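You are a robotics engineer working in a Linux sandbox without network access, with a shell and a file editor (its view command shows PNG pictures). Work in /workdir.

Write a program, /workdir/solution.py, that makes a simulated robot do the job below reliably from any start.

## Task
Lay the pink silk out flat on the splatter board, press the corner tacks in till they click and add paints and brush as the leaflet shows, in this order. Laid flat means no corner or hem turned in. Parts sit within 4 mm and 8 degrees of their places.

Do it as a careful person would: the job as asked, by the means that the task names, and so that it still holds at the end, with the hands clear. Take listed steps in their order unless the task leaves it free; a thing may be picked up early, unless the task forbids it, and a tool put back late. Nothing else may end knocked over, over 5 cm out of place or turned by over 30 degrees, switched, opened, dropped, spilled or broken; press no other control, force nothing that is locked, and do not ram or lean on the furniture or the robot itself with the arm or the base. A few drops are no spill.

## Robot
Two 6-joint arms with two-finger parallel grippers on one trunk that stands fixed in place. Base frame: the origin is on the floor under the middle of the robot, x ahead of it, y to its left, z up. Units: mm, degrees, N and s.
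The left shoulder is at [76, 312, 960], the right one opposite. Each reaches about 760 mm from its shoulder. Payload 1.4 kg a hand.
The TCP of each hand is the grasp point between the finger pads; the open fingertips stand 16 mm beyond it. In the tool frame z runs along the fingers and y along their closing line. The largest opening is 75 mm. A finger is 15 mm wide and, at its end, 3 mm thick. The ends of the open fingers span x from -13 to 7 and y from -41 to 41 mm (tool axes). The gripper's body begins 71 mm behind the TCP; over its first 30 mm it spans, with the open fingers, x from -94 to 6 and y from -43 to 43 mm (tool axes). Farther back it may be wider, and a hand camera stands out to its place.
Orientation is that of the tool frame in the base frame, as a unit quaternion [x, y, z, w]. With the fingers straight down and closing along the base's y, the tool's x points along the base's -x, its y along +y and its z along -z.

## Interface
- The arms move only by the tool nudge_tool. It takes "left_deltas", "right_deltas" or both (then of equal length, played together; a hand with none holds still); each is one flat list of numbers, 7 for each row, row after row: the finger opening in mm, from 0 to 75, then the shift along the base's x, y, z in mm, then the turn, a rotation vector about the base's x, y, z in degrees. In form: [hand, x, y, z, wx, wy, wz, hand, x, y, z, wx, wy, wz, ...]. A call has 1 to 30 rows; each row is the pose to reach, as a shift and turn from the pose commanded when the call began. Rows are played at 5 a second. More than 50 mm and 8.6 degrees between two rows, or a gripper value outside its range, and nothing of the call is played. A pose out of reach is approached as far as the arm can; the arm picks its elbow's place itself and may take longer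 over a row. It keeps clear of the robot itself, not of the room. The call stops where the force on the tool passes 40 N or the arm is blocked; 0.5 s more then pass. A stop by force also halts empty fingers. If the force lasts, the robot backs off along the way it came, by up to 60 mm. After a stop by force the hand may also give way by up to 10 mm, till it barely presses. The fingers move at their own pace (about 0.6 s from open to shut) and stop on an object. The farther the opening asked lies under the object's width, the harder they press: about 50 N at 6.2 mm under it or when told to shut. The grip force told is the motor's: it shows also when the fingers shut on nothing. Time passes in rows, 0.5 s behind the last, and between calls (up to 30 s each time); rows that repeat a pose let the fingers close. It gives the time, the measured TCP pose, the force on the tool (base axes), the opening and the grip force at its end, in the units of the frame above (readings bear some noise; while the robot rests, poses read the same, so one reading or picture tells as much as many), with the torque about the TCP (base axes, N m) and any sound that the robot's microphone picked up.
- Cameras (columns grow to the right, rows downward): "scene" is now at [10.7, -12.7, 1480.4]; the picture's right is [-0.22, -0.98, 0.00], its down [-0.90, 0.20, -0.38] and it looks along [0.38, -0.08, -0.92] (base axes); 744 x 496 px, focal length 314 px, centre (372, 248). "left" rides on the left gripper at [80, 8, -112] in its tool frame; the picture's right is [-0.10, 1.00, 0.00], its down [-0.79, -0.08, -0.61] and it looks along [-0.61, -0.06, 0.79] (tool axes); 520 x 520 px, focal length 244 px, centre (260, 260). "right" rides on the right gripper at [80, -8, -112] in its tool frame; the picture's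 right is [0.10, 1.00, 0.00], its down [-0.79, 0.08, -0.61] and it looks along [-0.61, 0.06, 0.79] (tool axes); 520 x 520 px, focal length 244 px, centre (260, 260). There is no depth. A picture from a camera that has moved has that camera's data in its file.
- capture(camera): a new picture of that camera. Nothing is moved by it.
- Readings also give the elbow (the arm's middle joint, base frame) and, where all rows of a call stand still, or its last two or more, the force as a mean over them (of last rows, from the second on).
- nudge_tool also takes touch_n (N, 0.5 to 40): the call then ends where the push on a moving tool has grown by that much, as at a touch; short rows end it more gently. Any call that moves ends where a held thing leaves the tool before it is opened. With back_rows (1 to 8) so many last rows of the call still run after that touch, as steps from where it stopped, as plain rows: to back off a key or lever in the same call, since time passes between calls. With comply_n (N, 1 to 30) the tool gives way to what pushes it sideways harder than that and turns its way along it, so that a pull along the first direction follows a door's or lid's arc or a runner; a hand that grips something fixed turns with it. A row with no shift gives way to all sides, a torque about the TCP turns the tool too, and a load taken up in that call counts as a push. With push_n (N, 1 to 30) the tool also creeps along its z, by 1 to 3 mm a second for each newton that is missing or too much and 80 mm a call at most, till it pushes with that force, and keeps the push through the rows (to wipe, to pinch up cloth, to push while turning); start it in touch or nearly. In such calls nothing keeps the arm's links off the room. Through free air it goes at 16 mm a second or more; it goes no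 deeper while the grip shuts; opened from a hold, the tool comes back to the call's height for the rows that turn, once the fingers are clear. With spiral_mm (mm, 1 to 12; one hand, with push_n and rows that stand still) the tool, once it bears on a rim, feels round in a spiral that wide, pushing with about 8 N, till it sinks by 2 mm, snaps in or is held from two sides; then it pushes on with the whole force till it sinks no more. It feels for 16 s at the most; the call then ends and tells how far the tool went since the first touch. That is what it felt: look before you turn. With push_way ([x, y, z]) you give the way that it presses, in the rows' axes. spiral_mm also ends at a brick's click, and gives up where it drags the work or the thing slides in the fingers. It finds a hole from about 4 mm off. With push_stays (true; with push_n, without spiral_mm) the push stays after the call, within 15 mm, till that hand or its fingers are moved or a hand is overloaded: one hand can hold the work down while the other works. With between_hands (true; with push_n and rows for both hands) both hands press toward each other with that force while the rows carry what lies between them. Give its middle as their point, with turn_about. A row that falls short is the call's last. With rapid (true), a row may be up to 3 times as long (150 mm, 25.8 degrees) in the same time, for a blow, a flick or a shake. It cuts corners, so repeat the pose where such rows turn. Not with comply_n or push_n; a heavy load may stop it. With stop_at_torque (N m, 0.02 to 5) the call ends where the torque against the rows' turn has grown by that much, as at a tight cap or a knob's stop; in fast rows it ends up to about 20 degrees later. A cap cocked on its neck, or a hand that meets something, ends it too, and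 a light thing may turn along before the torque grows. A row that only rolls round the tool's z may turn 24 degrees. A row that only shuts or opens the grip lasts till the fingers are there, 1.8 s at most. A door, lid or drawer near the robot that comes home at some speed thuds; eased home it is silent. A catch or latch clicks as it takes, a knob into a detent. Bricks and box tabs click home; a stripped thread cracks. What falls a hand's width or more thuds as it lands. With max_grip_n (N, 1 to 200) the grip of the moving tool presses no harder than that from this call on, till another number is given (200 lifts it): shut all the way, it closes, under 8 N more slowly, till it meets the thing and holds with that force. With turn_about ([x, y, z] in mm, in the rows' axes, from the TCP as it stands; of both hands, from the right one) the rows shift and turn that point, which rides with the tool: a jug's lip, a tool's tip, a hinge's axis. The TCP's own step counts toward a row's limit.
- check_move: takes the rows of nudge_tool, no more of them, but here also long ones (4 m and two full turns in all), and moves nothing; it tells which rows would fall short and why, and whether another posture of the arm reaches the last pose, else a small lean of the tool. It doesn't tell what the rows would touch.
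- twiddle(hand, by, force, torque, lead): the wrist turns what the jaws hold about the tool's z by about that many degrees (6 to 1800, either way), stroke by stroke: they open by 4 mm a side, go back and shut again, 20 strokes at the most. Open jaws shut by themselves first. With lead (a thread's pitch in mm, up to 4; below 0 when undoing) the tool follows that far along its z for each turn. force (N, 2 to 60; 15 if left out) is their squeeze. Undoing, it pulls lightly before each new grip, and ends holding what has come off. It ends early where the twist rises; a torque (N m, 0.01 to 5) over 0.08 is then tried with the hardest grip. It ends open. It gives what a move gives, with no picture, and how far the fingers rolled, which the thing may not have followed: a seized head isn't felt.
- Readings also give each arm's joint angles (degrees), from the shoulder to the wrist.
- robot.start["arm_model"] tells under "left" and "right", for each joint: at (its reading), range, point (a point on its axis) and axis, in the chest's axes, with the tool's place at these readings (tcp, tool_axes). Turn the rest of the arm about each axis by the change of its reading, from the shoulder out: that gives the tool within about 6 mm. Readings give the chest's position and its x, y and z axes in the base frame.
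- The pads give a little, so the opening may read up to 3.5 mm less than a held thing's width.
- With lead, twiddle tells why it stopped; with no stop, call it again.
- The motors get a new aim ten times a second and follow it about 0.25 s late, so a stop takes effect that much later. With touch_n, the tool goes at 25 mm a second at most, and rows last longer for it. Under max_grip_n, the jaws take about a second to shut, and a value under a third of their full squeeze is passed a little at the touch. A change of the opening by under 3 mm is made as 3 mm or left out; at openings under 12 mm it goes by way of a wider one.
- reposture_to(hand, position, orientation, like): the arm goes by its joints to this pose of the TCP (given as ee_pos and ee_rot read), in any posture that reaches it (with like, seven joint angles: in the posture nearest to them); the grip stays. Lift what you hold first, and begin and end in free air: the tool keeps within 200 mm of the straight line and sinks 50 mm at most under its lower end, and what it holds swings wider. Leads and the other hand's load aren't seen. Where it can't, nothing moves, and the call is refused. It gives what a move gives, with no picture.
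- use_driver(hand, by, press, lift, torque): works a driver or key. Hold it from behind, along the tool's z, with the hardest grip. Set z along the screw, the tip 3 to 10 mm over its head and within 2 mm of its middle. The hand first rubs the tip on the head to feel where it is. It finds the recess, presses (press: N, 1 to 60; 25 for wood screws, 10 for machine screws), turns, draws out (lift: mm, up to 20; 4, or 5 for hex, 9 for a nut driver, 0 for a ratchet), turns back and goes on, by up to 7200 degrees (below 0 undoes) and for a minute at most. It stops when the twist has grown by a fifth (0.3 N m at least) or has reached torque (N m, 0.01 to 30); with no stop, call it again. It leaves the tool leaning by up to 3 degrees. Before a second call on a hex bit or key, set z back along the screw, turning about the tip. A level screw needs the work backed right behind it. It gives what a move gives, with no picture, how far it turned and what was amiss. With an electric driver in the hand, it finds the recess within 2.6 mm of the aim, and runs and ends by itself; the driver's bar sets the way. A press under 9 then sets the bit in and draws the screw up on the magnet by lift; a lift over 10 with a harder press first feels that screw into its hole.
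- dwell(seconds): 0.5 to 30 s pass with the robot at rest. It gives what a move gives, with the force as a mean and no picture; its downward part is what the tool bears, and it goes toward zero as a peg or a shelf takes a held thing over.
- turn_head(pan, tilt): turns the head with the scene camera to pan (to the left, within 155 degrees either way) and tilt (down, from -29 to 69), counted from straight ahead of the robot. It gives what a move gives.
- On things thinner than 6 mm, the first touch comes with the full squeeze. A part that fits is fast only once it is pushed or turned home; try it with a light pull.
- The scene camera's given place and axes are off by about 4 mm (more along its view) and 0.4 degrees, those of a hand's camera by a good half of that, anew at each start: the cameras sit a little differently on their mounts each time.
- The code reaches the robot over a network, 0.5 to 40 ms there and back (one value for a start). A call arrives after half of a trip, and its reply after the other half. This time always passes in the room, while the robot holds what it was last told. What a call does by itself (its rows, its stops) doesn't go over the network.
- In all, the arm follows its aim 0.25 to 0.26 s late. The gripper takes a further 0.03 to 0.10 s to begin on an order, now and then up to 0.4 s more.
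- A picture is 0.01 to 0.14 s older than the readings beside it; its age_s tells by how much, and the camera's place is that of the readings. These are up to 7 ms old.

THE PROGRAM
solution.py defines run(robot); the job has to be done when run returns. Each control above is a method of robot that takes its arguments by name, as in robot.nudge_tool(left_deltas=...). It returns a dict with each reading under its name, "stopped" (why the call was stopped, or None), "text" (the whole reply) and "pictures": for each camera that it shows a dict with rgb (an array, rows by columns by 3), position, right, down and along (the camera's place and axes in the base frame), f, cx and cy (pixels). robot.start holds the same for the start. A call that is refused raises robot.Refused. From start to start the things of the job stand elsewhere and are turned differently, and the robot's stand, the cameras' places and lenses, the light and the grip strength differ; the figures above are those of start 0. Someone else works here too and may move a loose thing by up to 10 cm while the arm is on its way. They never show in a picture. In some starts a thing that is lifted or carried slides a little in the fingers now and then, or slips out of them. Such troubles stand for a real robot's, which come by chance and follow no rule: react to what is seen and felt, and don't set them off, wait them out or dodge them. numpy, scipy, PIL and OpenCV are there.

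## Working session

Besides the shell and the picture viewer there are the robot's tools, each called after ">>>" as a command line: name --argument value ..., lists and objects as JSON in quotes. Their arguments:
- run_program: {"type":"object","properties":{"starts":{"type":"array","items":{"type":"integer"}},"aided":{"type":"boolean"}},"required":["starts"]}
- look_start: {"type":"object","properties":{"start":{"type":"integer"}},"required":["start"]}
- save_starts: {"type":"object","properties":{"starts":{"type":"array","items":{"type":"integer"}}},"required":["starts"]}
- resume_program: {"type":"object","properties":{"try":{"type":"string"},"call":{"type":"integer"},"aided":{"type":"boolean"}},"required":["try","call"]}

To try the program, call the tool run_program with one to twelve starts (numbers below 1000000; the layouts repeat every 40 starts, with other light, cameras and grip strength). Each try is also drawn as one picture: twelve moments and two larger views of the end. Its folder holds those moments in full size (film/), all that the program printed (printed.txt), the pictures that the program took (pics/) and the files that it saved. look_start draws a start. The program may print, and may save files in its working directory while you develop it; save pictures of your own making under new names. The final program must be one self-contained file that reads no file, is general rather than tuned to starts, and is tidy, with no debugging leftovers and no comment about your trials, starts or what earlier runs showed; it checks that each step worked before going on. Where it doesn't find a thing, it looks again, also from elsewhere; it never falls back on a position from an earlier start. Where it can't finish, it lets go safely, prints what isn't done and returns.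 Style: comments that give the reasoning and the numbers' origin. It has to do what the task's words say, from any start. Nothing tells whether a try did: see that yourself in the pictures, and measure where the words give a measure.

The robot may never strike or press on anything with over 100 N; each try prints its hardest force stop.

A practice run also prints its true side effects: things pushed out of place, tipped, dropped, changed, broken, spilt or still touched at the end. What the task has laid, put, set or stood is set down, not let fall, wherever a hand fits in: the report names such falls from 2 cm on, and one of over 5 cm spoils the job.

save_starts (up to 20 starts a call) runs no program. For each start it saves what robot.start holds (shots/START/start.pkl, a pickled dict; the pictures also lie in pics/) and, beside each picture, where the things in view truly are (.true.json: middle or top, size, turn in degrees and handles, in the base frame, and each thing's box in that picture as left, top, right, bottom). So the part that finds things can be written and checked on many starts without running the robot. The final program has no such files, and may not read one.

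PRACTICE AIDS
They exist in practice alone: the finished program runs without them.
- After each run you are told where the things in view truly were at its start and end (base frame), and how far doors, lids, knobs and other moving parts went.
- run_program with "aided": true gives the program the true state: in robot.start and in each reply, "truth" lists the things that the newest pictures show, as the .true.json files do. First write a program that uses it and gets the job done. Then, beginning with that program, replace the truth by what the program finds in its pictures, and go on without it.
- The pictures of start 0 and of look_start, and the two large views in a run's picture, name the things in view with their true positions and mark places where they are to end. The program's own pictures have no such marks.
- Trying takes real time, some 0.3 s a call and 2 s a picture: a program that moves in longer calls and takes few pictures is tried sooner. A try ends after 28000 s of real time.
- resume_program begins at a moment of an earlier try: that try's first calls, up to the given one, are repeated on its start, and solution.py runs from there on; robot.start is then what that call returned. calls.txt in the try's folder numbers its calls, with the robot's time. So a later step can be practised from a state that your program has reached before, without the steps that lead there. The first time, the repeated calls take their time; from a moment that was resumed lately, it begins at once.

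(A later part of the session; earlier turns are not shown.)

View /workdir/v/a.png

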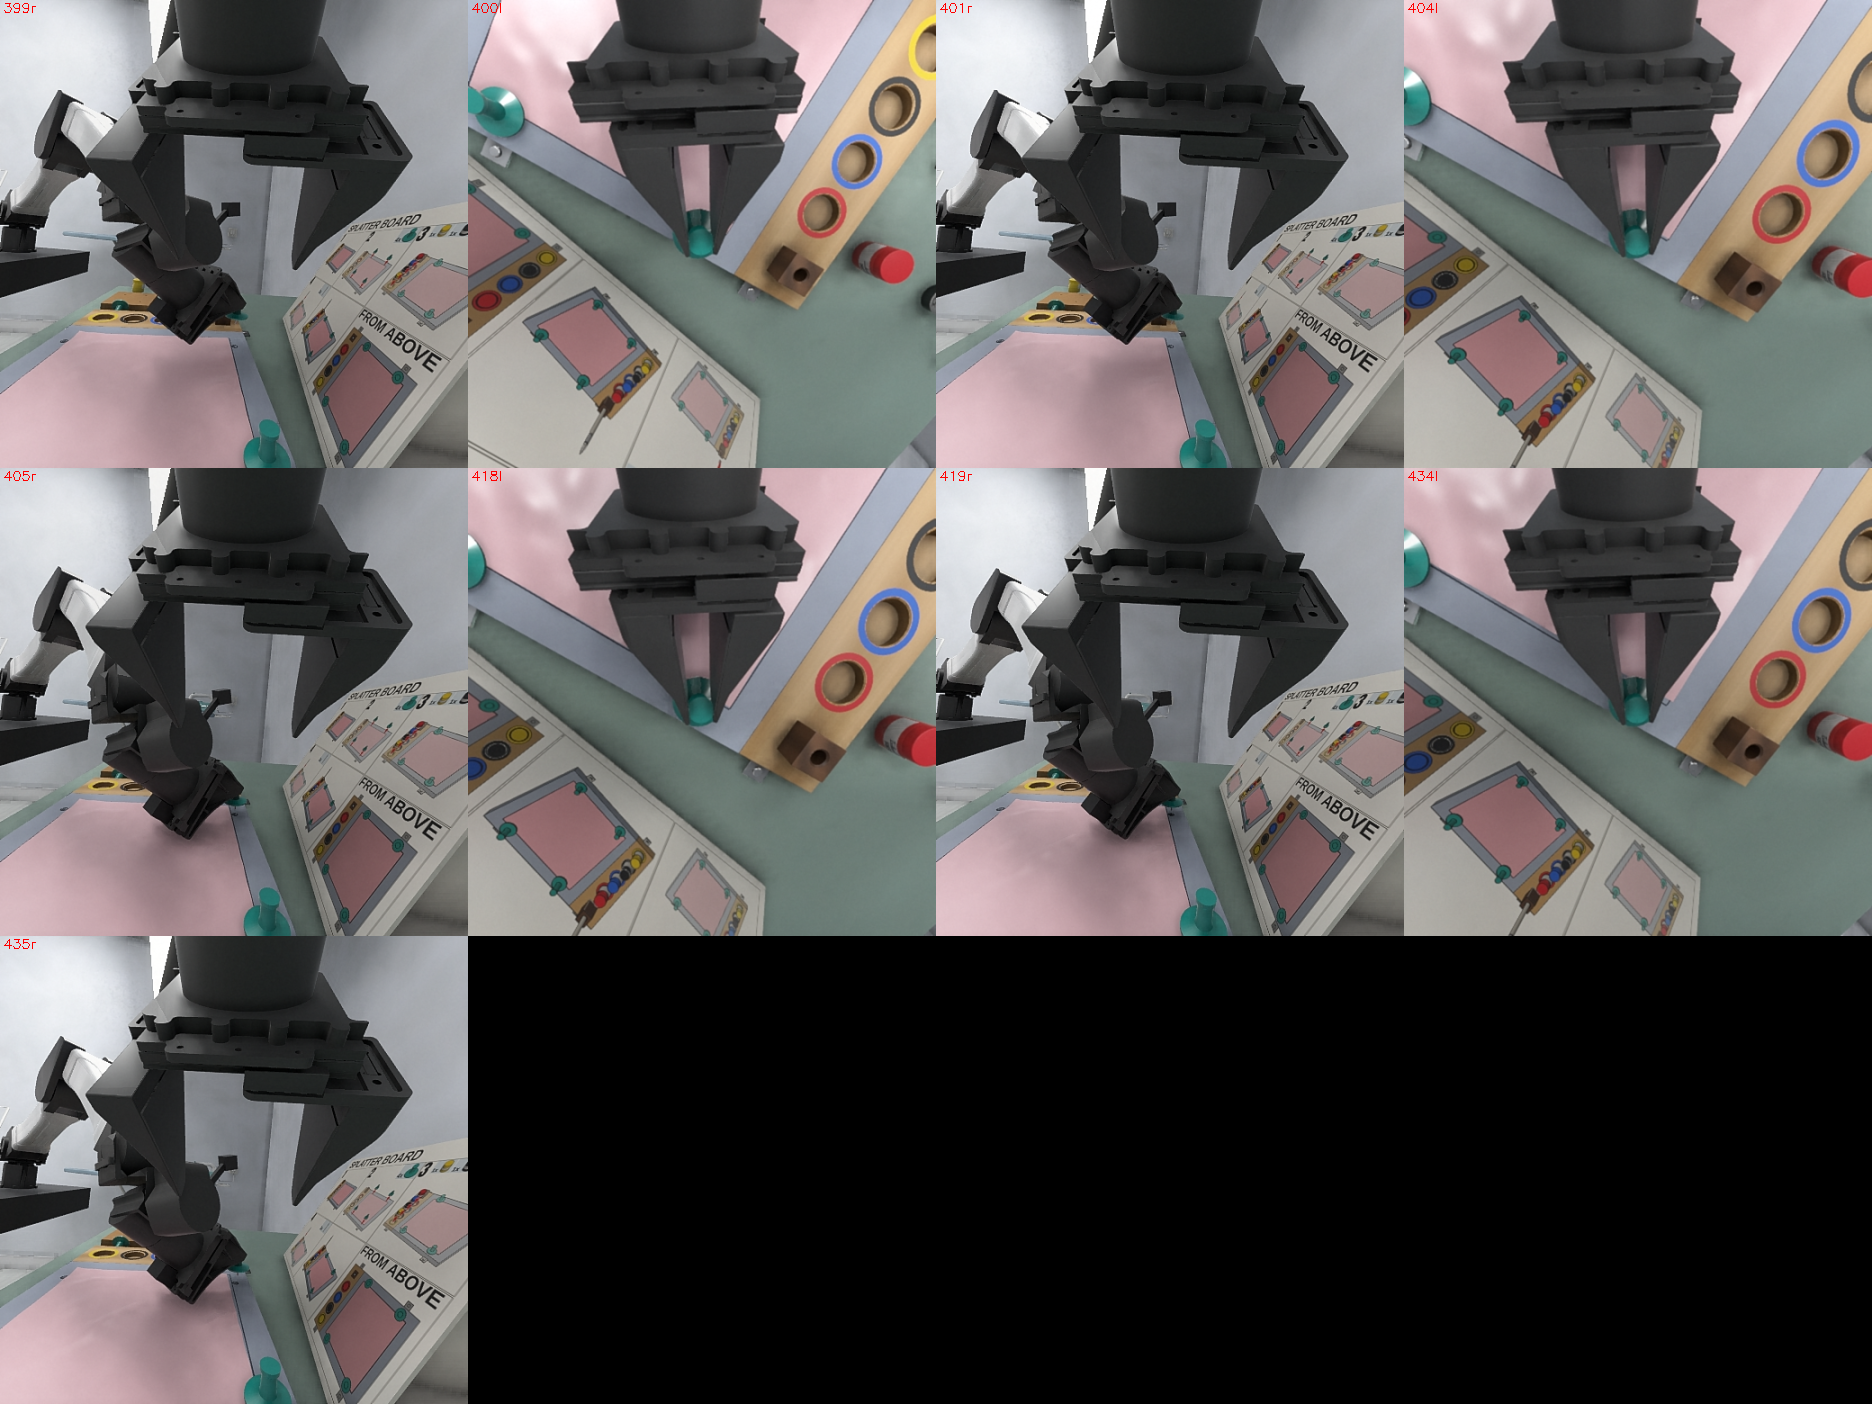

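```bash
cd /workdir/dev; ls src; cat src/4*.py
```

```text
10_geometry.py
20_board.py
30_parts.py
35_silk_sight.py
40_arm.py
50_room.py
55_robot.py
60_silk.py
70_assembly.py
80_job.py
# ---------------------------------------------------------------- the arms

# The hand cameras' nominal mounts (place and rotation vector in the tool frame).
CAMERA_MOUNT = {"left": (vec(80, 8, -112), vec(-28.46, -31.36, 91.77)),
                "right": (vec(80, -8, -112), vec(-30.58, -27.73, 81.12))}
FINGERTIP, WIDE_OPEN, LINK_RADIUS = 16.0, 75.0, 48.0

# The motors' readings are off by joint zeros, sag under weight, play in the
# gears and the seat of the arm and of the hand. These are fitted to pictures
# of the board; below are their usual values and how far they stray.
ZERO, SAG, PLAY, SEAT, SEAT_TURN, HAND, HAND_TURN = (
    slice(0, 6), slice(6, 12), slice(12, 18), slice(18, 21), slice(21, 24), slice(24, 27), slice(27, 30))
ERROR_USUAL = np.r_[np.zeros(6), 0, 0.8, 0.7, 0.3, -0.3, 0, -0.14, -0.07, -0.08, -0.04, -0.05, -0.05,
                    np.zeros(3), 0, -0.8, 0, np.zeros(6)]
ERROR_SPREAD = np.r_[0.7, 1, 1.5, 3, 1, 2, 0.01, 0.5, 0.5, 0.3, 0.3, 0.01, [0.04] * 6,
                     17, 8, 10, 0.4, 0.5, 0.01, [0.7] * 3, [0.25] * 3]
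# What that model leaves unexplained at any one pose: 0.5 mm and 0.1 degrees, with some to spare.
POSE_NOISE = np.diag([0.7] * 3 + [0.12] * 3) ** 2
# A joint comes to rest this far short of its command (degrees), by friction.
FRICTION = vec(0.22, 0.6, 0.55, 0.35, 0.3, 0.4)
# N m for each degree that a joint's command leads its reading, measured by pressing on the board.
STIFFNESS = vec(1.4, 1.4, 1.4, 0.22, 0.22, 0.22)
# The robot keeps its hands out of this box round its own plate (base frame, probed with check_move).
GUARDED = Solid((0, 0, 828), (180, 444, 42))


def hand_hulls(opening):
    """Corner points (tool frame) of the hand's convex parts: two fingers, slide and wrist."""
    hulls = []
    for side in (-1, 1):
        y = opening / 2
        hulls.append(np.vstack([grid((-4, 7), (side * y, side * (y + 3.5)), [FINGERTIP]),
                                grid((-42, 7), (side * y, side * (y + 13)), [-30]),
                                grid((-88, 7), (side * y, side * (y + 26)), (-66, -82))]))
    return hulls + [grid((-94, 7), (-50, 50), (-68, -104)), grid((-80, -10), (-36, 36), (-100, -200))]


def hand_balls(opening):
    """The hand as balls, rows of centre (tool frame) and radius: fingers, slide, motor, camera strut, camera."""
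    balls = []
    for z in (14.3, 9, 3, -5, -15, -28, -42, -58):
        back, thick = (np.interp(z, (-66, -30, FINGERTIP), sizes) for sizes in ((-88, -42, -9), (20, 12, 3.5)))
        for x in np.linspace(back + thick / 2, 7 - thick / 2, 3 if z > -20 else 4):
            balls += [(x, side * (opening + thick) / 2, z, 0.55 * thick) for side in (-1, 1)]
    return np.vstack([balls, grid((-78, -44, -10), (-30, 0, 30), [-87], [22]), (-44, 0, -125, 38),
                      (15, 0, -134, 14), (48, 0, -127, 14), (86, -8, -120, 19), (86, 8, -120, 19)])


def away(R):
    """The way in which open fingers leave a part without brushing it.

    That is as near to straight up as may be, but fingers that point at the robot back out from under its plate.
    """
    wish, across = UP + np.maximum(-R[..., :1, 2], 0) * (1.2, 0, 0), R[..., :, 1]
    return unit(wish - across * (across * wish).sum(-1, keepdims=True))


def find_fingertip(view, near):
    """The pixel of a dark fingertip's very end, which points up in the picture; None on a dark ground."""
    u, v = np.round(near).astype(int)
    patch = cv2.resize(view.rgb[v - 16:v + 24, u - 22:u + 22].mean(2).astype(np.float32), None, fx=4, fy=4)
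    dark, light = np.percentile(patch, (4, 60))
    pieces = blobs(patch < (dark + light) / 2, 400)
    if light - dark < 50 or len(pieces) != 1 or pieces[0][0].any():
        return None
    points = pixels_of(pieces[0])
    top = points[:, 1].min()
    end = points[points[:, 1] < top + 20, 0]
    return vec(u - 22.375 + end.mean() / 4, v - 16.5 + top / 4) if np.ptp(end) < 50 else None


class Link:
    """The robot, with its newest readings."""

    def __init__(self, robot):
        self.robot = robot
        self.reply = robot.start
        self.clicks = 0

    def call(self, name, **arguments):
        try:
            self.reply = getattr(self.robot, name)(**arguments)
        except self.robot.Refused as refusal:
            raise Trouble(f"{name} was refused: {refusal}") from refusal
        self.clicks += any(sound in self.reply["text"].partition("heard")[2] for sound in ("snap", "click"))
        return self.reply

    def picture(self, camera):
        return self.robot.capture(camera=camera)["pictures"][camera]

    def play(self, paths):
        """Run paths {arm: joint rows} of equal length together. True if nothing cut them short."""
        commands = np.array([arm.commands(path) for arm, path in paths.items()])
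        # nudge_tool takes rows of up to 50 mm and 8.6 degrees; longer ones are split.
        p, R = forward(commands)
        turned = norm(rotvec((R[:, 1:] @ inverse(R[:, :-1])).reshape(-1, 3, 3))).reshape(len(paths), -1)
        splits = np.maximum(norm(np.diff(p, axis=1)) / 48, turned / 8.2).max(0).astype(int) + 1
        rows = np.concatenate([np.linspace(commands[:, k], commands[:, k + 1], count + 1)[1:]
                               for k, count in enumerate(splits)])
        for batch in np.array_split(rows, (len(rows) + 29) // 30):
            orders = {arm.name + "_deltas": arm.deltas(batch[:, k]) for k, arm in enumerate(paths)}
            reply = self.call("nudge_tool", **orders)
            whole = not reply["stopped"] and "out of reach" not in reply["text"]
            for arm, command in zip(paths, batch[-1]):
                arm.command, arm.pushed = command, arm.push
                arm.take_note(whole)
            if not whole:
                return False
        return True


class Arm:
    """One arm, steered by where its hand truly is in the board's frame."""

    def __init__(self, link, name):
        self.link, self.name, self.side = link, name, 1 if name == "left" else -1
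        self.base, self.axes = ARM_BASE[name], np.eye(3)
        self.errors, self.covariance = ERROR_USUAL.copy(), np.diag(ERROR_SPREAD ** 2)
        self.sightings, self.calibrated = [], False
        self.mounts, self.mount_known = [], False
        self.mount, self.mount_axes = CAMERA_MOUNT[name][0], turn(CAMERA_MOUNT[name][1])
        self.opening = WIDE_OPEN
        self.q = self.read_joints()
        self.command = self.q.copy()
        self.way = np.zeros(6)      # which way each joint was last driven, -1 to 1
        self.slack = np.zeros(6)    # on which side of its play each joint rests
        self.droop = np.zeros(6)    # command minus reading that is not friction
        self.friction = FRICTION.copy()
        self.local = np.zeros(3)    # what the last picture added to the model, good near there
        self.push = np.zeros(3)     # the force that the hand is to put on its work by the end of the next move
        self.pushed = np.zeros(3)
        self.touching = False
        self.held = None            # the part in the fingers, in the tool frame
        self.gain = None

    def read_joints(self):
        """The joint readings, whose rounding is made good by the finer reading of the TCP's place."""
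        reply = self.link.reply
        swing, shoulder, _, elbow, pitch, yaw, roll = reply[self.name + "_joint angles"]
        q = vec(-self.side * swing, shoulder, elbow, pitch, self.side * (yaw - 90), self.side * roll)
        miss = reply[self.name + "_ee_pos"] - ARM_BASE[self.name] - forward(q)[0]
        return q + np.degrees(np.linalg.pinv(levers(q).T) @ miss / 1000)

    @property
    def width(self):
        return self.link.reply[self.name + "_gripper_width"]

    @property
    def force(self):
        return vec(*self.link.reply[self.name + "_ft_force"])

    def model(self, q, slack, e):
        p, R = forward(q + e[..., ZERO] + e[..., SAG] * gravity_load(q) + e[..., PLAY] * slack)
        seat = self.axes @ turn(e[..., SEAT_TURN])
        return (self.base + e[..., SEAT] + apply(seat, p + apply(R, e[..., HAND])),
                seat @ R @ turn(e[..., HAND_TURN]))

    def pose(self, q=None):
        """True TCP pose, now or at other joint readings."""
        p, R = self.model(self.q if q is None else q, self.slack, self.errors)
        return p + self.local, R

    def balls(self, q, opening):
        """Centres (n, balls, 3) and radii of balls that cover hand and arm at n joint readings."""
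        p, R = self.pose(q)
        hand, (a, b, c) = hand_balls(opening), link_angles(q)
        outward = heading(q[:, 0]) @ self.axes.T
        chain = [p - R @ WRIST_TO_TCP]
        for lean, length, count in ((c, WRIST_LINK, 1), (b, FOREARM, 4), (a, UPPER_ARM / 4, 1)):
            for _ in range(count):
                chain.append(chain[-1] - length / count * (sin(lean)[:, None] * outward + cos(lean)[:, None] * UP))
        return (np.concatenate([p[:, None] + hand[:, :3] @ inverse(R), np.stack(chain, 1)], 1),
                np.r_[hand[:, 3], [LINK_RADIUS] * len(chain)])

    def distance(self, points):
        """From these points to hand and arm as they are now, taken 30 % stouter, about as the robot's guard does."""
        (centres,), radii = self.balls(self.q[None], self.width)
        return (cdist(points.reshape(-1, 3), centres) - 1.3 * radii).min(1).reshape(points.shape[:-1])

    def guard_gap(self, q, opening):
        """At n joint commands: mm left till the robot stops the hand. It takes the camera and its strut for a line."""
        (p, R), hand = forward(q), hand_balls(opening)
        hand[-4:, 3] = 0
        return (GUARDED.distance(ARM_BASE[self.name] + p[:, None] + hand[:, :3] @ inverse(R)) - hand[:, 3]).min(1)

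    def joints(self, p, R):
        """Joint readings at which the TCP truly has these poses."""
        e = self.errors
        unseat = inverse(self.axes @ turn(e[SEAT_TURN]))
        R = unseat @ R @ inverse(turn(e[HAND_TURN]))
        q = backward(apply(unseat, p - self.local - self.base - e[SEAT]) - R @ e[HAND], R) - e[ZERO]
        q = q - e[SAG] * gravity_load(q - e[SAG] * gravity_load(q)) - e[PLAY] * self.slack
        # A joint that turns back has to cross its play first.
        return q - e[PLAY] * (np.clip(self.slack + (q - self.q) / 0.1, -1, 1) - self.slack)

    # ---- seeing

    def camera(self, q, slack, e):
        p, R = self.model(q, slack, e)
        return p + R @ self.mount, R @ self.mount_axes

    def camera_slopes(self, q, slack):
        """Camera poses at n readings, and their change with each error of the model (n, 6, errors)."""
        nudged = self.errors + np.vstack([0 * self.errors, np.eye(len(self.errors)) * 0.01])
        p, R = self.camera(q[:, None], slack[:, None], nudged)
        turned = rotvec((R[:, 1:] @ inverse(R[:, :1])).reshape(-1, 3, 3)).reshape(len(q), -1, 3)
        return p[:, 0], R[:, 0], inverse(np.concatenate([p[:, 1:] - p[:, :1], turned], -1)) * 100

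    def refit(self):
        """Fit the arm's errors to all sightings of the board so far."""
        q, slack, seen_p, seen_R, A, b = (np.array(column) for column in zip(*self.sightings))
        prior = np.diag(ERROR_SPREAD ** -2.0)
        for sweep in range(3):
            p, R, slopes = self.camera_slopes(q, slack)
            miss = b - apply(A, np.hstack([p - seen_p, rotvec(R @ inverse(seen_R))]))
            # After the first sweep, a sighting that disagrees with the rest loses its say.
            weight = 1 / np.sqrt(1 + (norm(miss) / 5) ** 2 * (sweep > 0))
            J = (A @ slopes * weight[:, None, None]).reshape(-1, len(prior))
            self.covariance = np.linalg.inv(J.T @ J + prior)
            pull = J.T @ (miss * weight[:, None]).ravel() - prior @ (self.errors - ERROR_USUAL)
            self.errors = self.errors + self.covariance @ pull

    def fit_mount(self, picture):
        """Find the camera's seat on the hand from where it sees the open fingertips."""
        view = View(picture, CAMERA_MOUNT[self.name][0], self.mount_axes)
        ends = grid([6.3], (-self.width / 2 - 1.8, self.width / 2 + 1.8), [FINGERTIP])
        found = [find_fingertip(view, uv) for uv in view.project(ends)]
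        if all(uv is not None for uv in found):
            across = [np.eye(3) - np.outer(d, d) for d in view.rays(np.array(found))]
            mount = np.linalg.solve(sum(across), sum(M @ end for M, end in zip(across, ends)))
            # Something dark behind a finger lengthens it, so two pictures have to agree on a likely place.
            if norm(mount - self.mount) < 16 and any(norm(mount - other) < 1 for other in self.mounts):
                self.mount, self.mount_known = mount, True
            self.mounts.append(mount)

    def look(self, covers):
        """A picture with its true pose. The board, where it shows, corrects the arm's model."""
        picture = self.link.picture(self.name)
        if self.width > 70 and not self.mount_known:
            self.fit_mount(picture)
        (p,), (R,), (slopes,) = self.camera_slopes(self.q[None], self.slack[None])
        view = View(picture, p, R)
        tcp, axes = self.model(self.q, self.slack, self.errors)
        for hull in hand_hulls(self.width):
            view.hide(tcp + hull @ axes.T, 2 if self.mount_known else 8)
        bare = view.free.copy()
        for hull in covers:
            view.hide(hull, 2)
        # A hand that bears on something is bent by it; such a picture says little about the free arm.
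        noise = POSE_NOISE * (9 if self.touching else 1)
        if self.calibrated:
            fit = track_board(view, slopes @ self.covariance @ slopes.T + noise)
        else:
            # The first pictures are each fitted for themselves, so that one bad fit can be outvoted.
            fit = seek_board(view, slopes * ERROR_SPREAD ** 2 @ slopes.T + noise)
        if fit is None:
            view.p, view.R = p + self.local, R
        else:
            A, b, _ = fit
            soften = np.linalg.inv(np.linalg.cholesky(np.eye(6) + A @ noise @ A.T))
            self.sightings.append((self.q, self.slack, view.p, view.R, soften @ A, soften @ b))
            self.refit()
            seen = view.p - view.R @ self.mount_axes.T @ self.mount
            self.local = seen - self.model(self.q, self.slack, self.errors)[0]
        view.balance(self.gain)
        view.free, self.gain = bare, view.gain
        return view

    # ---- moving

    def commands(self, path):
        """The present command and one for each row. Each joint is led by its friction and its share of the push.

        A command that simply lay deeper would also push sideways, as the arm is much stiffer along itself.
        """
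        last, rows = self.q, [self.command]
        for q, push in zip(path, np.linspace(self.pushed, self.push, len(path) + 1)[1:]):
            self.way, last = np.clip(self.way + (q - last) / 0.05, -1, 1), q
            rows.append(q + self.droop + self.friction * self.way + levers(q) @ push / STIFFNESS)
        return rows

    def deltas(self, commands):
        """Joint commands as the rows that nudge_tool and check_move take."""
        p, R = forward(np.vstack([self.command, commands]))
        turns = rotvec(R @ R[0].T)
        # The robot blends the rows' rotation vectors, so these must not flip over at 180 degrees.
        for k in range(1, len(turns)):
            turns[k] = min(turns[k], turns[k] - 360 * unit(turns[k]), key=lambda w: norm(w - turns[k - 1]))
        return np.c_[[self.opening] * len(commands), p[1:] - p[0], turns[1:]].ravel().tolist()

    def take_note(self, as_ordered):
        """After a move, learn from how far each joint trails its command."""
        q = self.read_joints()
        moved, self.q = q - self.q, q
        far = abs(moved) > 1
        self.slack = np.where(far, self.way, np.clip(self.slack + moved / 0.12, -1, 1))
        self.local = self.local * np.exp(-abs(moved).max() / 25)
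        if not as_ordered:
            # A call that is cut short leaves the command about where the arm is, or as far on as it still pushes.
            self.push, self.pushed = np.zeros(3), -self.force * self.touching
            self.command = q + self.droop + levers(q) @ self.pushed / STIFFNESS
        elif not self.touching:
            trail = self.command - q - self.droop
            driven = (abs(self.way) > 0.9) & (abs(moved) > 0.1)
            surprise = np.where(driven, trail - self.friction * self.way,
                                trail - np.clip(trail, -self.friction, self.friction))
            # Weight explains up to a degree. Beyond that the command itself was not where it was thought to be.
            usual = surprise / max(abs(surprise).max(), 1)
            self.command = self.command - (surprise - usual)
            self.droop = self.droop + 0.8 * usual
            self.friction = np.clip(self.friction + 0.1 * usual * self.way * driven, FRICTION / 2, FRICTION * 2)

    def line(self, p, R=None, step=30.0, rows=0):
        """Joint rows along a straight line to a pose: so many, or else `step` mm apart."""
        p0, R0 = self.pose()
        w = np.zeros(3) if R is None else rotvec(R @ R0.T)
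        count = rows or int(max(norm(p - p0) / step, norm(w) / min(6.0, step / 2))) + 1
        t = np.arange(1, count + 1)[:, None] / count
        return self.joints(p0 + t * (p - p0), turn(t * w) @ R0)

    def objection(self, p, R):
        """Why the robot's own guard would not let the hand come down to this pose; empty if it would."""
        above, goal = self.joints(np.array([p + 50 * away(R), p]), R)
        rows = self.deltas(np.vstack([np.linspace(self.command, above, 9)[1:], goal]))
        text = self.link.robot.check_move(**{self.name + "_deltas": rows})["text"]
        # The rows that fall short are listed before the reason. Only the last two matter.
        return text if {"8", "9"} & set(text.split("(")[0]) else ""

    def follow(self, path):
        if joint_room(path).min() < min(0.0, joint_room(self.q)) - 3:
            raise Trouble(f"out of the {self.name} arm's reach")
        return self.link.play({self: path})

    def move(self, p, R=None, step=30.0):
        if not self.follow(self.line(p, R, step)):
            raise Trouble(f"the {self.name} arm was stopped")

    def settle(self, p, R, within=0.7):
        """Creep up on a pose until the readings say that it is reached."""
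        for _ in range(4):
            if norm(self.pose()[0] - p) < within:
                break
            self.move(p, R)

    def grip(self, opening):
        """Work the fingers while the arm keeps its command."""
        self.opening, row = opening, [float(opening)] + [0.0] * 6
        if self.link.call("nudge_tool", **{self.name + "_deltas": row})["stopped"]:
            self.take_note(False)
        self.q = self.read_joints()
```

```bash
cd /workdir/dev; cat src/50*.py
```

```text
# ---------------------------------------------------------------- the room

# Joint angles at which an arm waits: drawn in, high, and swung out of the head camera's way.
PARKED = {"left": vec(55, 0, 100, 75, 0, 0), "right": vec(-55, 0, 100, 75, 0, 0)}
# From this far up a hand comes down on a part; it clears the 40 mm pots, and the camera sees the whole part.
HOVER = 50.0
# The spot of the fingers' ends (tool frame) that touches first.
TIP = vec(4, 0, FINGERTIP)
# The fingers open this much wider than what they take.
GAPE = 19.0
# The leaflet stands 265 mm high on the table.
LEAFLET_TOP = 250.0
# The middle of what the hand leaves free in its camera's picture, in tool axes.
CLEAR_SIGHT = unit(vec(-0.25, 0, 1))
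# What setting a part down and taking it again costs, on the scale of Room.costs, where an easy pose has 2.
REGRIP = 6.0
# The joint limits and the balls that stand for the hand have this margin (degrees, mm), to be used as a last resort.
MARGIN = 3.0
# How far each part sinks into its seat before it bears on it. A tack then goes 1 mm more as it clicks.
SEAT_DEPTH = {TACK: 10.5, POT: 10.5, BRUSH: 29.5}


def joint_line(a, b):
    """Rows from a to b in joint space, eased at both ends and short enough for nudge_tool with friction added."""
    p, R = forward(np.linspace(a, b, 21))
    count = int(20 * max(norm(np.diff(p, axis=0)).max() / 38, norm(rotvec(R[1:] @ inverse(R[:-1]))).max() / 6.3)) + 1
    return a + np.outer(np.r_[np.arange(0.5, count), count] / count, b - a)


def grasps(part):
    """Ways to hold the part, as its poses in the tool frame, each with a cost.

    Leaning forward is cheaper than back, as the part then shows in front of the camera.
    """
    for height, spot, _, leans, cost in part.shape.holds:
        for lean in leans:
            axis = -vec(sin(lean), 0, cos(lean))
            yield part.at(spot - height * axis, axis), cost + abs(lean - 10) / 40 + (lean < 0)


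def holding(held, place, spins):
    """Hand poses, spun about the part's axis, that put the held part in this place."""
    R = frame_about(place.axis) @ rot("z", spins) @ frame_about(held.axis).T
    return place.foot - R @ held.foot, R


def nearest_hold(held, place, R):
    """Of those poses, the one that is turned least from R."""
    axis = R @ held.axis
    R = turn(unit(np.cross(axis, place.axis)) * angle_between(axis, place.axis)) @ R
    return place.foot - R @ held.foot, R


class Room:
    """What stands where, and how the arms get about among it."""

    def __init__(self, arms):
        self.arms = arms
        middle, axes = sum(arm.base for arm in arms) / 2, arms[0].axes
        # The plate that both arms stand on, as the head's and the hands' cameras show it.
        self.plate = Solid(middle + axes @ (-60, 0, -130), (160, 428, 40), axes)
        self.fixtures = [Solid((0, 0, TABLE - 500), (2000, 2000, 500)),
                         Solid((0, (STRIP_END - BOARD_HALF) / 2, -50), (BOARD_HALF, (STRIP_END + BOARD_HALF) / 2, 50))]
        self.holder = Solid(HOLDER - HOLDER_HALF * UP, [HOLDER_HALF] * 3)
        self.block, self.rest, self.loose, self.placed = [], [], [], []
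        self.bare = self.to_leaflet = None
        self.tried = []

    def chart(self, views):
        """Find the bare table, the leaflet and the tack block."""
        likeness, seen = WORK_AREA.layers(views, "table")
        on_table = WORK_AREA.points[..., 2] == TABLE
        bare = (blur((likeness * seen).max(0), 1) > 0.5) & on_table
        self.bare = WORK_AREA.depth(bare)
        # Behind the board, whatever hides a patch of table wider than two pots counts as the leaflet.
        hidden = grow(shrink(~bare & (WORK_AREA.points[..., 0] > BOARD_HALF + 15), 13), 14)
        leaflet = np.any(blobs(hidden, 1500) + [~on_table & bare], 0)
        self.to_leaflet = cv2.distanceTransform(np.uint8(~leaflet), cv2.DIST_L2, 5).clip(0, 200) * WORK_AREA.step
        wood = shrink((WORK_AREA.votes(views, "wood", 18) > 0.4) & on_table, 2)
        for patch in blobs(wood, 400)[:1]:
            corners = WORK_AREA.place(cv2.boxPoints(cv2.minAreaRect(np.float32(pixels_of(grow(patch, 2))))))
            sides = np.diff(corners[:3, :2], axis=0)
            self.block = [Solid((*corners.mean(0)[:2], TABLE), (*norm(sides) / 2, 18), rot("z", bearing(sides[0])))]

    def note_rest(self, brush):
        """A brush that lies well off the table is on its rest, whose notches hold it 33 and 117 mm from its end."""
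        if not self.rest and brush.centre[2] > ground(brush.centre) + 10:
            axes = rot("z", bearing(brush.axis))
            self.rest = [Solid((*(brush.foot + along * brush.axis)[:2], TABLE), half, axes)
                         for along, half in ((33, (6, 15, 15)), (117, (6, 15, 15)), (75, (50, 16, 4)))]

    def is_wedged(self, part):
        """Whether a tack sticks in the block's wood. In its holes, 28 mm off the middle each way, it stands loose."""
        return any(abs(abs((part.foot - block.centre) @ block.axes)[:2] - 28).max() > 6
                   for block in self.block if part.axis[2] > 0.95 and block.distance(vec(*part.foot[:2], TABLE)) < -8)

    def nearer(self, part):
        return min(self.arms, key=lambda arm: norm(arm.base - part.centre))

    def other(self, arm):
        return self.arms[arm is self.arms[0]]

    def mask(self, view, own=None):
        """Tell the view what the robot itself hides, and what else may stand before a part."""
        uv = np.dstack(np.indices(view.free.shape)[::-1])
        hidden = np.any([(self.plate.distance(view.on_level(uv, level)) < 6) & (view.p[2] > level)
                         for level in self.plate.centre[2] + self.plate.half[2] * vec(-1, 0, 1)], 0)
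        rays = np.float32(view.rays(uv))
        for arm in self.arms:
            if arm is not own:
                (centres,), radii = arm.balls(arm.q[None], arm.width)
                for offset, radius in zip(np.float32(centres - view.p), radii + 2):
                    hidden |= rays @ offset > np.sqrt(max(offset @ offset - radius ** 2, 0))
        view.free[hidden] = 0
        view.solids = self.fixtures + [self.holder] + self.block

    def clearance(self, arm, q, opening, ignore=None, held=None, alone=False):
        """At n joint readings: mm left to the table and board, and mm left to everything else.

        With `alone`, the other arm is left out, as it will make way.
        """
        centres, radii = arm.balls(q, opening)
        if held:
            p, R = arm.pose(q)
            along = held.foot + np.outer(np.linspace(0.1, 0.9, 7) * held.shape.length, held.axis)
            centres = np.concatenate([centres, p[:, None] + along @ inverse(R)], 1)
            radii = np.r_[radii, [held.shape.radius] * len(along)]
        below = np.min([(solid.distance(centres) - radii).min(1) for solid in self.fixtures], 0)
        pixels = np.clip(WORK_AREA.pixel(centres), 0, vec(*self.to_leaflet.shape[::-1]) - 1)
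        gaps = [np.maximum(sample(self.to_leaflet, pixels), centres[..., 2] - LEAFLET_TOP)]
        middle = centres.mean((0, 1))
        extent = norm(centres - middle).max() + 100
        parts = [part.solid() for part in self.loose + self.placed if part is not ignore]
        gaps += [solid.distance(centres) for solid in [self.plate, self.holder] + self.block + self.rest + parts
                 if solid.distance(middle) < extent]
        if not alone:
            gaps.append(self.other(arm).distance(centres))
        return below, np.minimum((np.min(gaps, 0) - radii).min(1), arm.guard_gap(q, opening))

    def route(self, arm, goal, ignore=None):
        """Joint rows to the goal: straight if that is clear, else by the shortest detour that is."""
        def vias(q):
            p, R = arm.pose(q)
            drawn_in = np.r_[q[0], PARKED[arm.name][1:5], q[5]]
            shifted = arm.joints(p + np.array([(0, 0, 50), (0, 0, 120), (70, 0, 40), (-70, 0, 40)]), R[None])
            return [q, *shifted[joint_room(shifted) > 0], *(q + share * (drawn_in - q) for share in (0.25, 0.5, 1))]

        def gap(path):
            return np.min(self.clearance(arm, path, max(arm.width, arm.opening), ignore, arm.held))

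        # Moving fast, the hand strays by up to 10 mm; where an end of the way is tighter, that has to do.
        enough, best = min(18.0, gap(np.array([arm.q, goal])) - 2), (-np.inf, None)
        ways = [np.array([arm.q, a, b, goal]) for a in vias(arm.q) for b in vias(goal)]
        for way in sorted(ways, key=lambda way: norm(np.diff(way, axis=0)).sum()):
            path = np.vstack([joint_line(a, b) for a, b in zip(way, way[1:]) if norm(a - b) > 0] + [goal])
            best = max(best, (gap(path), path), key=lambda entry: entry[0])
            if best[0] >= enough:
                break
        if best[0] < min(enough, 5):
            raise Trouble(f"no clear way for the {arm.name} arm")
        return best[1]

    def costs(self, arm, p, R, opening, ignore=None, alone=True):
        """How awkward each hand pose is, with the way down to it; infinite if it can't be had."""
        q = arm.joints(p + away(R) * vec(0, HOVER / 2, HOVER)[:, None, None], R)
        room = joint_room(q).min(0)
        cost, fits = np.full(len(p), np.inf), room > -MARGIN
        if fits.any():
            q = q[:, fits]
            gaps = np.reshape(self.clearance(arm, q.reshape(-1, 6), opening, ignore, alone=alone), (2, 3, -1)).min(1)
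            left = np.vstack([room[fits], gaps]).T
            tight = ((12, 6, 30) / (np.maximum(left, 0) + (2, 2, 1))).sum(1) + 40 * np.maximum(1 - left.min(1), 0)
            twist = (q[0, :, 4] / 60) ** 2 + (q[0, :, 5] / 110) ** 2
            # With the elbow under 35 degrees, a millimetre outward swings it so far that the hand bobs up and down.
            stretch = (np.maximum(45 - q[..., 2].min(0), 0) / 3) ** 2
            cost[fits] = np.where(left.min(1) > -MARGIN, tight + twist + stretch, np.inf)
        return cost

    def handiest(self, arm, spots, R=None, opening=0, alone=True):
        """Cost and axes of the least awkward way, of these or of all, to have the fingertips at the spots."""
        if R is None:
            R = tool(*grid(np.arange(-90, 91, 30) + bearing(spots[0] - arm.base), np.arange(5, 60, 9)).T)
        cost = sum(self.costs(arm, spot + 8 * UP - R @ TIP, R, opening, alone=alone) for spot in spots)
        # The more the fingers lean, the more they skid as they press.
        cost = cost + (angle_between(R[:, :, 2], -UP) / 20) ** 2
        return cost.min(), R[cost.argmin()]

    def best_pose(self, arm, held, place, ignore=None, ask=False):
        """The least awkward hand pose that has the held part in this place: cost, position, axes.

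        With `ask` the hand is about to go there.
        """
        p, R = holding(held, place, np.arange(0, 360, 5 if ask else 10))
        cost = self.costs(arm, p, R, held.girth + GAPE, ignore)
        if held.shape is TACK and ground(place.foot) == 0:
            # The robot's guard goes by the command, which lies far beyond the hand while it presses with 24 N.
            q = arm.joints(p, R)
            cost += np.clip(3 - arm.guard_gap(q - 24 * levers(q) @ UP / STIFFNESS, held.girth), 0, 40) / 3
        # The robot's guard is known only to within 5 mm, so it has the last word.
        while ask and cost.min() < np.inf and arm.objection(p[cost.argmin()], R[cost.argmin()]):
            cost[cost.argmin()] = np.inf
        return cost.min(), p[cost.argmin()], R[cost.argmin()]

    def stopovers(self, part, arm):
        """Places where this arm could set the part down on its way, to change hands or grip."""
        spots = WORK_AREA.points[::4, ::4].reshape(-1, 3)
        # With its fingers straight down, a hand reaches the table from about 200 to 490 mm off its arm's base.
        spots = spots[abs(norm((spots - arm.base)[:, :2]) - 345) < 145]

        def roomiest(axis, count):
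            place = part.resting(0 * UP, axis, TABLE)
            along = np.linspace(-0.5, 0.5, 9)
            points = spots[:, None] + np.outer(along * part.shape.length, axis)
            free = np.min([sample(self.bare, WORK_AREA.pixel(points))] +
                          [other.solid().distance(points + 20 * UP) for other in self.loose], 0) - part.shape.radius
            # Its middle needs room for the fingers, its ends only for themselves.
            free = np.where(free.min(1) > 5, (free + 60 * abs(along)).min(1), 0)
            for _ in range(count):
                if free.max() > 12:
                    spot = spots[free.argmax()]
                    free[norm(spots - spot) < 70] = 0
                    yield place.at(place.foot + (*spot[:2], 0), axis)

        if part.shape is POT:
            return list(roomiest(UP, 8))
        if part.shape is BRUSH:
            return [place for way in range(0, 360, 30) for place in roomiest(heading(way), 2)]
        # A tack stands safely in an empty hole or leans on the table. One that has fallen over may
        # only get as far up as 55 degrees, from where it tips back onto its pin.
        holes = [part.at(hole - SEAT_DEPTH[TACK] * UP) for hole in HOLES.values()
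                 if all(norm(hole - other.centre) > 45 for other in self.loose + self.placed)]
        tilt = TACK_TILTS[0] if part.axis[2] > 0.5 else 55
        return holes + [place for way in range(0, 360, 60)
                        for place in roomiest(sin(tilt) * heading(way) + cos(tilt) * UP, 3)]

    def plan(self, part, goal):
        """The least awkward way to get the part to the goal: its cost, and arm, grasp and end of its first leg."""
        def failures(arm, held):
            """What has been tried on this part in vain costs more each time, so that the next go is another."""
            return sum(2 + 6 * (angle_between(held.axis, grasp.axis) < 17) for hand, grasp, centre in self.tried
                       if hand is arm and norm(centre - part.centre) < 25)

        arms, holds, handy = zip(*[(arm, held, (cost + failures(arm, held)) / 2)
                                   for arm in self.arms for held, cost in grasps(part)])

        def rate(place, so_far, lift=0.0):
            place = place.at(place.foot + lift * UP, place.axis)
            return np.array([cost + self.best_pose(arm, held, place, part)[0] if cost < np.inf else cost
                             for arm, held, cost in zip(arms, holds, so_far)])

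        take, put = rate(part, handy), rate(goal, handy)
        if self.is_wedged(part):
            # The nearer hand is better kept free to hold the block down.
            take += [3 * REGRIP * (arm is self.nearer(part)) for arm in arms]
        options = [(take + put, goal)]
        for hand in self.arms if (take + put).min() > 3 * REGRIP else []:
            own = np.where([arm is hand for arm in arms], take, np.inf)
            for stop in self.stopovers(part, hand) if own.min() < np.inf else []:
                # Leaning fingers meet the table just before the thin brush does, which is near enough to let it go.
                first = rate(stop, own, 2.5 * (part.shape is BRUSH))
                if first.min() < np.inf:
                    # Where the goal is still out of reach from there, a further stopover may lead on.
                    options.append((first + REGRIP + min(rate(stop, put).min(), 200), stop))
        costs, place = min(options, key=lambda option: option[0].min())
        return costs.min(), arms[costs.argmin()], holds[costs.argmin()], place

    def viewpoints(self, arm, aim, distance, yaw=0, lean=10, roll=0):
        """Joint angles from which the hand's camera sees the aim; first those about as far off and turned as wished."""
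        toward = bearing(aim - arm.base)
        choices = grid(np.arange(-90, 91, 15) + toward, np.arange(-34, 76, 8), np.arange(-60, 61, 30) + roll,
                       (0, 80, 160))
        R, farther = tool(*choices.T[:3]), choices[:, 3]
        sight = apply(R, CLEAR_SIGHT)
        q = arm.joints(aim - R @ arm.mount - (distance + farther)[:, None] * sight, R)
        cost = norm(rotvec(R @ tool(toward + yaw, lean, roll).T)) + 100 / (abs(joint_room(q)) + 1) + farther / 6
        # A line of sight that grazes the robot's plate loses the near side of the table behind it.
        passing = self.plate.distance(aim - vec(110, 130, 150)[:, None, None] * sight).min(0)
        cost += 1.5 * np.maximum(70 - passing, 0)
        q = q[np.argsort(cost)]
        q = q[joint_room(q) > 2][:600]
        # Looking needs no tight spots.
        q = q[np.min(self.clearance(arm, q, WIDE_OPEN), 0) > 35] if len(q) else q
        holder = self.other(arm)
        if len(q) and holder.held:
            # The hand that is watched will go down, and its command as far again when it presses.
            centres, radii = arm.balls(q, WIDE_OPEN)
            q = q[np.min([holder.distance(centres + depth * UP) - radii for depth in (HOVER, 2 * HOVER)], (0, 2)) > 30]
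        if len(q) and holder.held:
            # The line of sight to the part should clear that hand, its wrist and the board by 12 degrees.
            foot, along = holder.held.moved(*holder.pose()).foot, np.arange(45, 240, 15)[:, None]
            ways = unit(arm.camera(q, arm.slack, arm.errors)[0] - foot)
            gaps = np.minimum(holder.distance(foot + along[..., None] * ways), along * ways[:, 2])
            q = q[np.argsort(-np.minimum(atan2(gaps, along).min(0), 12), kind="stable")]
        return q
```

```bash
cd /workdir/dev; cat rec.py | head -120; cat t_sight.py | head -40
```

```text
"""Recorder for practice runs: wraps the robot, logs to out.txt, pickles views."""
import sys,pickle,time,traceback,numpy as np
np.set_printoptions(precision=1,suppress=True,linewidth=200)
import sol
class Rec:
    def __init__(s,robot):
        s._r=robot;s.start=robot.start;s.Refused=robot.Refused;s.n=0;s.truth=robot.start.get('truth');s.f=open('replies.pkl','wb');s.t=0
        pickle.dump((0,'start',{},robot.start),s.f)
    def __getattr__(s,name):
        def f(**kw):
            s.n+=1
            r=getattr(s._r,name)(**kw);s.truth=r.get('truth',s.truth);s.t=r.get('t',s.t)
            pickle.dump((s.n,name,kw,r),s.f);s.f.flush()
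            if name!='check_move':
                odd=[l for l in r['text'].split('\n') if not l.startswith(('stops so far','t:','left_','right_','chest','head','taken','left joints','right joints'))]
                if odd or r['stopped']: print(f'  [{s.n}]',r['stopped'],'|'.join(odd)[:260])
            return r
        return f
def tsilk():
    s=[t for t in R.truth or [] if t['name']=='pink silk']
    return f"T{(np.array(s[0]['own_corners'])-R.B).round().astype(int).tolist()} {s[0]['lies_open']} top{s[0]['top_z']-760:.0f}".replace(', ',' ') if s else ''
def fmt(x):
    if isinstance(x,sol.Assembly):snap(x);return ''
    if isinstance(x,sol.Silk):
        m=x.miss
        if m<15:return f"lack {x.lacks[:2]} short {x.shortfalls.ravel()} miss {m:.1f} "+tsilk()
        return f'lack {x.lacks[:2].round()} '+tsilk()
    if isinstance(x,sol.Part):
        s=f'<{x.name} {x.centre} tilt {sol.angle_between(x.axis,sol.UP):.0f}@{sol.bearing(x.axis):.0f} q{x.quality:.2f}'
        T=[t for t in R.truth or [] if x.name.split()[-1]==t['name'].split()[-1] and (x.shape is not sol.POT or x.colour in t['name'])]
        if T:
            t=min(T,key=lambda t:sol.norm(t['centre']-R.B-x.centre));s+=f" err {x.centre-(t['centre']-R.B)} t{t['tilt']}"
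        return s+'>'
    return round(float(x),2) if isinstance(x,(float,np.floating)) else x
def start(robot):
    global R
    sys.stdout=open('out.txt','w',buffering=1);R=Rec(robot)
    import os
    R.k=int(os.getcwd().split('start')[-1].split('_')[0]);R.B=LAY[R.k%40][0]
    sol.log=lambda *a:print(f'[{R.n} {R.t:.0f}s]',*[fmt(x) for x in a])
    init=sol.Robot.__init__
    def ini(s,r):init(s,r);R.rob=s
    sol.Robot.__init__=ini
    def show(t,*arms):
        for a in arms:R.capture(camera=a.name)
        R.capture(camera='scene');sol.log(t,tsilk(),*[a.force for a in arms])
    sol.show=show
    ov=sol.Robot.overview
    def o(s):
        v=ov(s);v.n=R.n;pickle.dump(dict(n=R.n,cam='scene',p=v.p,R=v.R,free=np.packbits(v.free>0),gain=v.gain,truth=R.truth),vf);vf.flush();return v
    sol.Robot.overview=o
    vf=open('views.pkl','wb');look=sol.Arm.look
    def lk(s,*a,**k):
        n=len(s.sightings);v=look(s,*a,**k);v.n=R.n
        pickle.dump(dict(n=R.n,cam=s.name,p=v.p,R=v.R,free=np.packbits(v.free>0),tcp=s.pose(),width=s.width,board=len(s.sightings)>n,local=s.local,gain=v.gain,held=s.held and (s.held.foot,s.held.axis),truth=R.truth),vf);vf.flush();return v
    sol.Arm.look=lk
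    return R
sol.Shape.__reduce__=lambda s:{id(sol.TACK):'TACK',id(sol.POT):'POT',id(sol.BRUSH):'BRUSH'}[id(s)]
sol.Link.__getstate__=lambda s:dict(s.__dict__,robot=None)
def snap(o):
    pickle.dump(o,open(f'snap{R.n}.pkl','wb'))
def restore(run,n,robot=None):
    o=pickle.load(open(f'/workdir/runs/{run}/snap{n}.pkl','rb'))
    if robot:o.robot.link.robot=robot;robot.n=n
    return o
def load(f):
    f=open(f,'rb');o=[]
    while 1:
        try:o.append(pickle.load(f))
        except Exception: return o
def views(d):
    rep={r[0]:r[3] for r in load(d+'/replies.pkl')};o={}
    for x in load(d+'/views.pkl'):
        v=sol.View(rep[x['n']]['pictures'][x['cam']],x['p'],x['R']);v.free=np.unpackbits(x['free'])[:v.free.size].reshape(v.free.shape).astype('f4');v.x=x;v.gain=x.get('gain',v.gain);v.n=x['n'];v.solids=solids(int(d.split('start')[-1].split('_')[0]));o[x['n']]=v
    return o
def old():
    o={}
    for k,(rgb,f,c,p,R,free,b) in pickle.load(open('/workdir/dev/old_views.pkl','rb')).items():
        v=sol.View(dict(rgb=rgb,f=f,cx=c[0],cy=c[1]),p,R);v.free=np.unpackbits(free)[:v.free.size].reshape(v.free.shape).astype('f4');v.board=b;o[k]=v
    return o
LAY=pickle.load(open('/workdir/dev/layouts.pkl','rb'))
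def zoom(v,c,mm=35,px=380):
    """virtual camera looking at c, up is up; returns View"""
    import cv2
    z=sol.unit(c-v.p);x=sol.unit(np.cross(z,sol.UP));d=sol.norm(c-v.p)
    w=sol.View(dict(rgb=np.zeros((px,px,3),'u1'),f=px/2/mm*d,cx=px/2,cy=px/2),v.p,np.column_stack([x,np.cross(z,x),z]))
    uv=v.project(w.p+100*w.rays(sol.grid(range(px),range(px))[:,::-1])).reshape(px,px,2).astype('f4')
    w.rgb=cv2.remap(v.rgb,uv[...,0],uv[...,1],cv2.INTER_CUBIC);return w
def sheet(name,ims,cols):
    import cv2
    h=max(i.shape[0] for i in ims);w=max(i.shape[1] for i in ims);m=np.zeros(((len(ims)+cols-1)//cols*h,min(cols,len(ims))*w,3),'u1')
    for k,i in enumerate(ims):m[k//cols*h:k//cols*h+i.shape[0],k%cols*w:k%cols*w+i.shape[1]]=i
    cv2.imwrite(f'/workdir/v/{name}.png',m[...,::-1])
def scenes(ks=range(40)):
    SV=pickle.load(open('/workdir/dev/scene_poses.pkl','rb'))
    for k in ks:
        v=sol.View(pickle.load(open(f'/workdir/shots/{k}/start.pkl','rb'))['pictures']['scene'],*SV[k][:2]);v.balance(None);v.solids=solids(k);yield k,v
def draw(v,part,mm=35,px=200,text=''):
    import cv2
    w=zoom(v,part.centre,mm,px)
    for u in w.project(part.contour(v)[0]):cv2.circle(w.rgb,tuple(np.round(u).astype(int)),0 if px<250 else 1,(255,0,255),-1)
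    cv2.putText(w.rgb,text,(3,12),0,.4,(255,0,0));return w.rgb

def solids(k):
    B,T=LAY[k%40];t=[t for t in T if 'block' in t['name']][0];S=sol.Solid
    return [S((0,0,-520),(2000,2000,500)),S((0,42.6,-50),(154.8,197.4,50)),S((119,198,15),[15]*3),S(t['centre']-B,(55,55,9),sol.rot('z',t['yaw']))]
import rec,sol,glob,sys,pickle
from sol import *
import multiprocessing as mp
def go(run):
    n=[int(f.split('snap')[1][:-4]) for f in glob.glob(f'/workdir/runs/{run}/snap*.pkl')][0]
    o=rec.restore(run,n);rb=o.robot;room=o.room;out=[]
    rb.link.reply=dict(rb.link.reply)
    for goal in GOALS[:4]+[GOALS[4],GOALS[7],GOALS[8]]:
      for arm in rb.arms:
        w=room.other(arm)
        for held,c in grasps(goal):
            lean=round(float(atan2(-held.axis[0],-held.axis[2])))
            if c>3 or lean not in((-65,-45,-30,0,40) if goal.shape is TACK else (-30,10) if goal.shape is POT else (80,)):continue
            if goal.shape is not TACK and any(x[1]==goal.name and x[2]==arm.name and x[4]==lean for x in out):continue
            w.q=PARKED[w.name].copy();w.held=None
            cost,p,R=room.best_pose(arm,held,goal)
            if cost>12:continue
            arm.q=arm.joints(p+HOVER*UP,R);arm.held=held;rb.link.reply[arm.name+'_gripper_width']=held.girth;rb.link.reply[w.name+'_gripper_width']=75
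            mouth=HOLDER[2] if goal.shape is BRUSH else 0
            aim=vec(*goal.foot[:2],mouth+25)
            q=room.viewpoints(w,aim,240,0,45)
            def fr(q):
                foot=held.moved(*arm.pose()).foot;e=w.camera(q,w.slack,w.errors)[0]
                return round(atan2(arm.distance(foot+np.arange(45,240,15)[:,None]*unit(e-foot)),np.arange(45,240,15)).min()),round(norm(e-foot)),round(float(angle_between(e-foot,UP)))
            out.append((run[-3:],goal.name,arm.name,goal.foot[:2].tolist(),lean,len(q),fr(q[0]) if len(q) else None))
            arm.held=None
    return out
if __name__=='__main__':
    O=sum(mp.Pool(2).map(go,['049_start3','049_start49','049_start75','049_start76','049_start61']),[])
    pickle.dump(O,open(sys.argv[1],'wb'))
```

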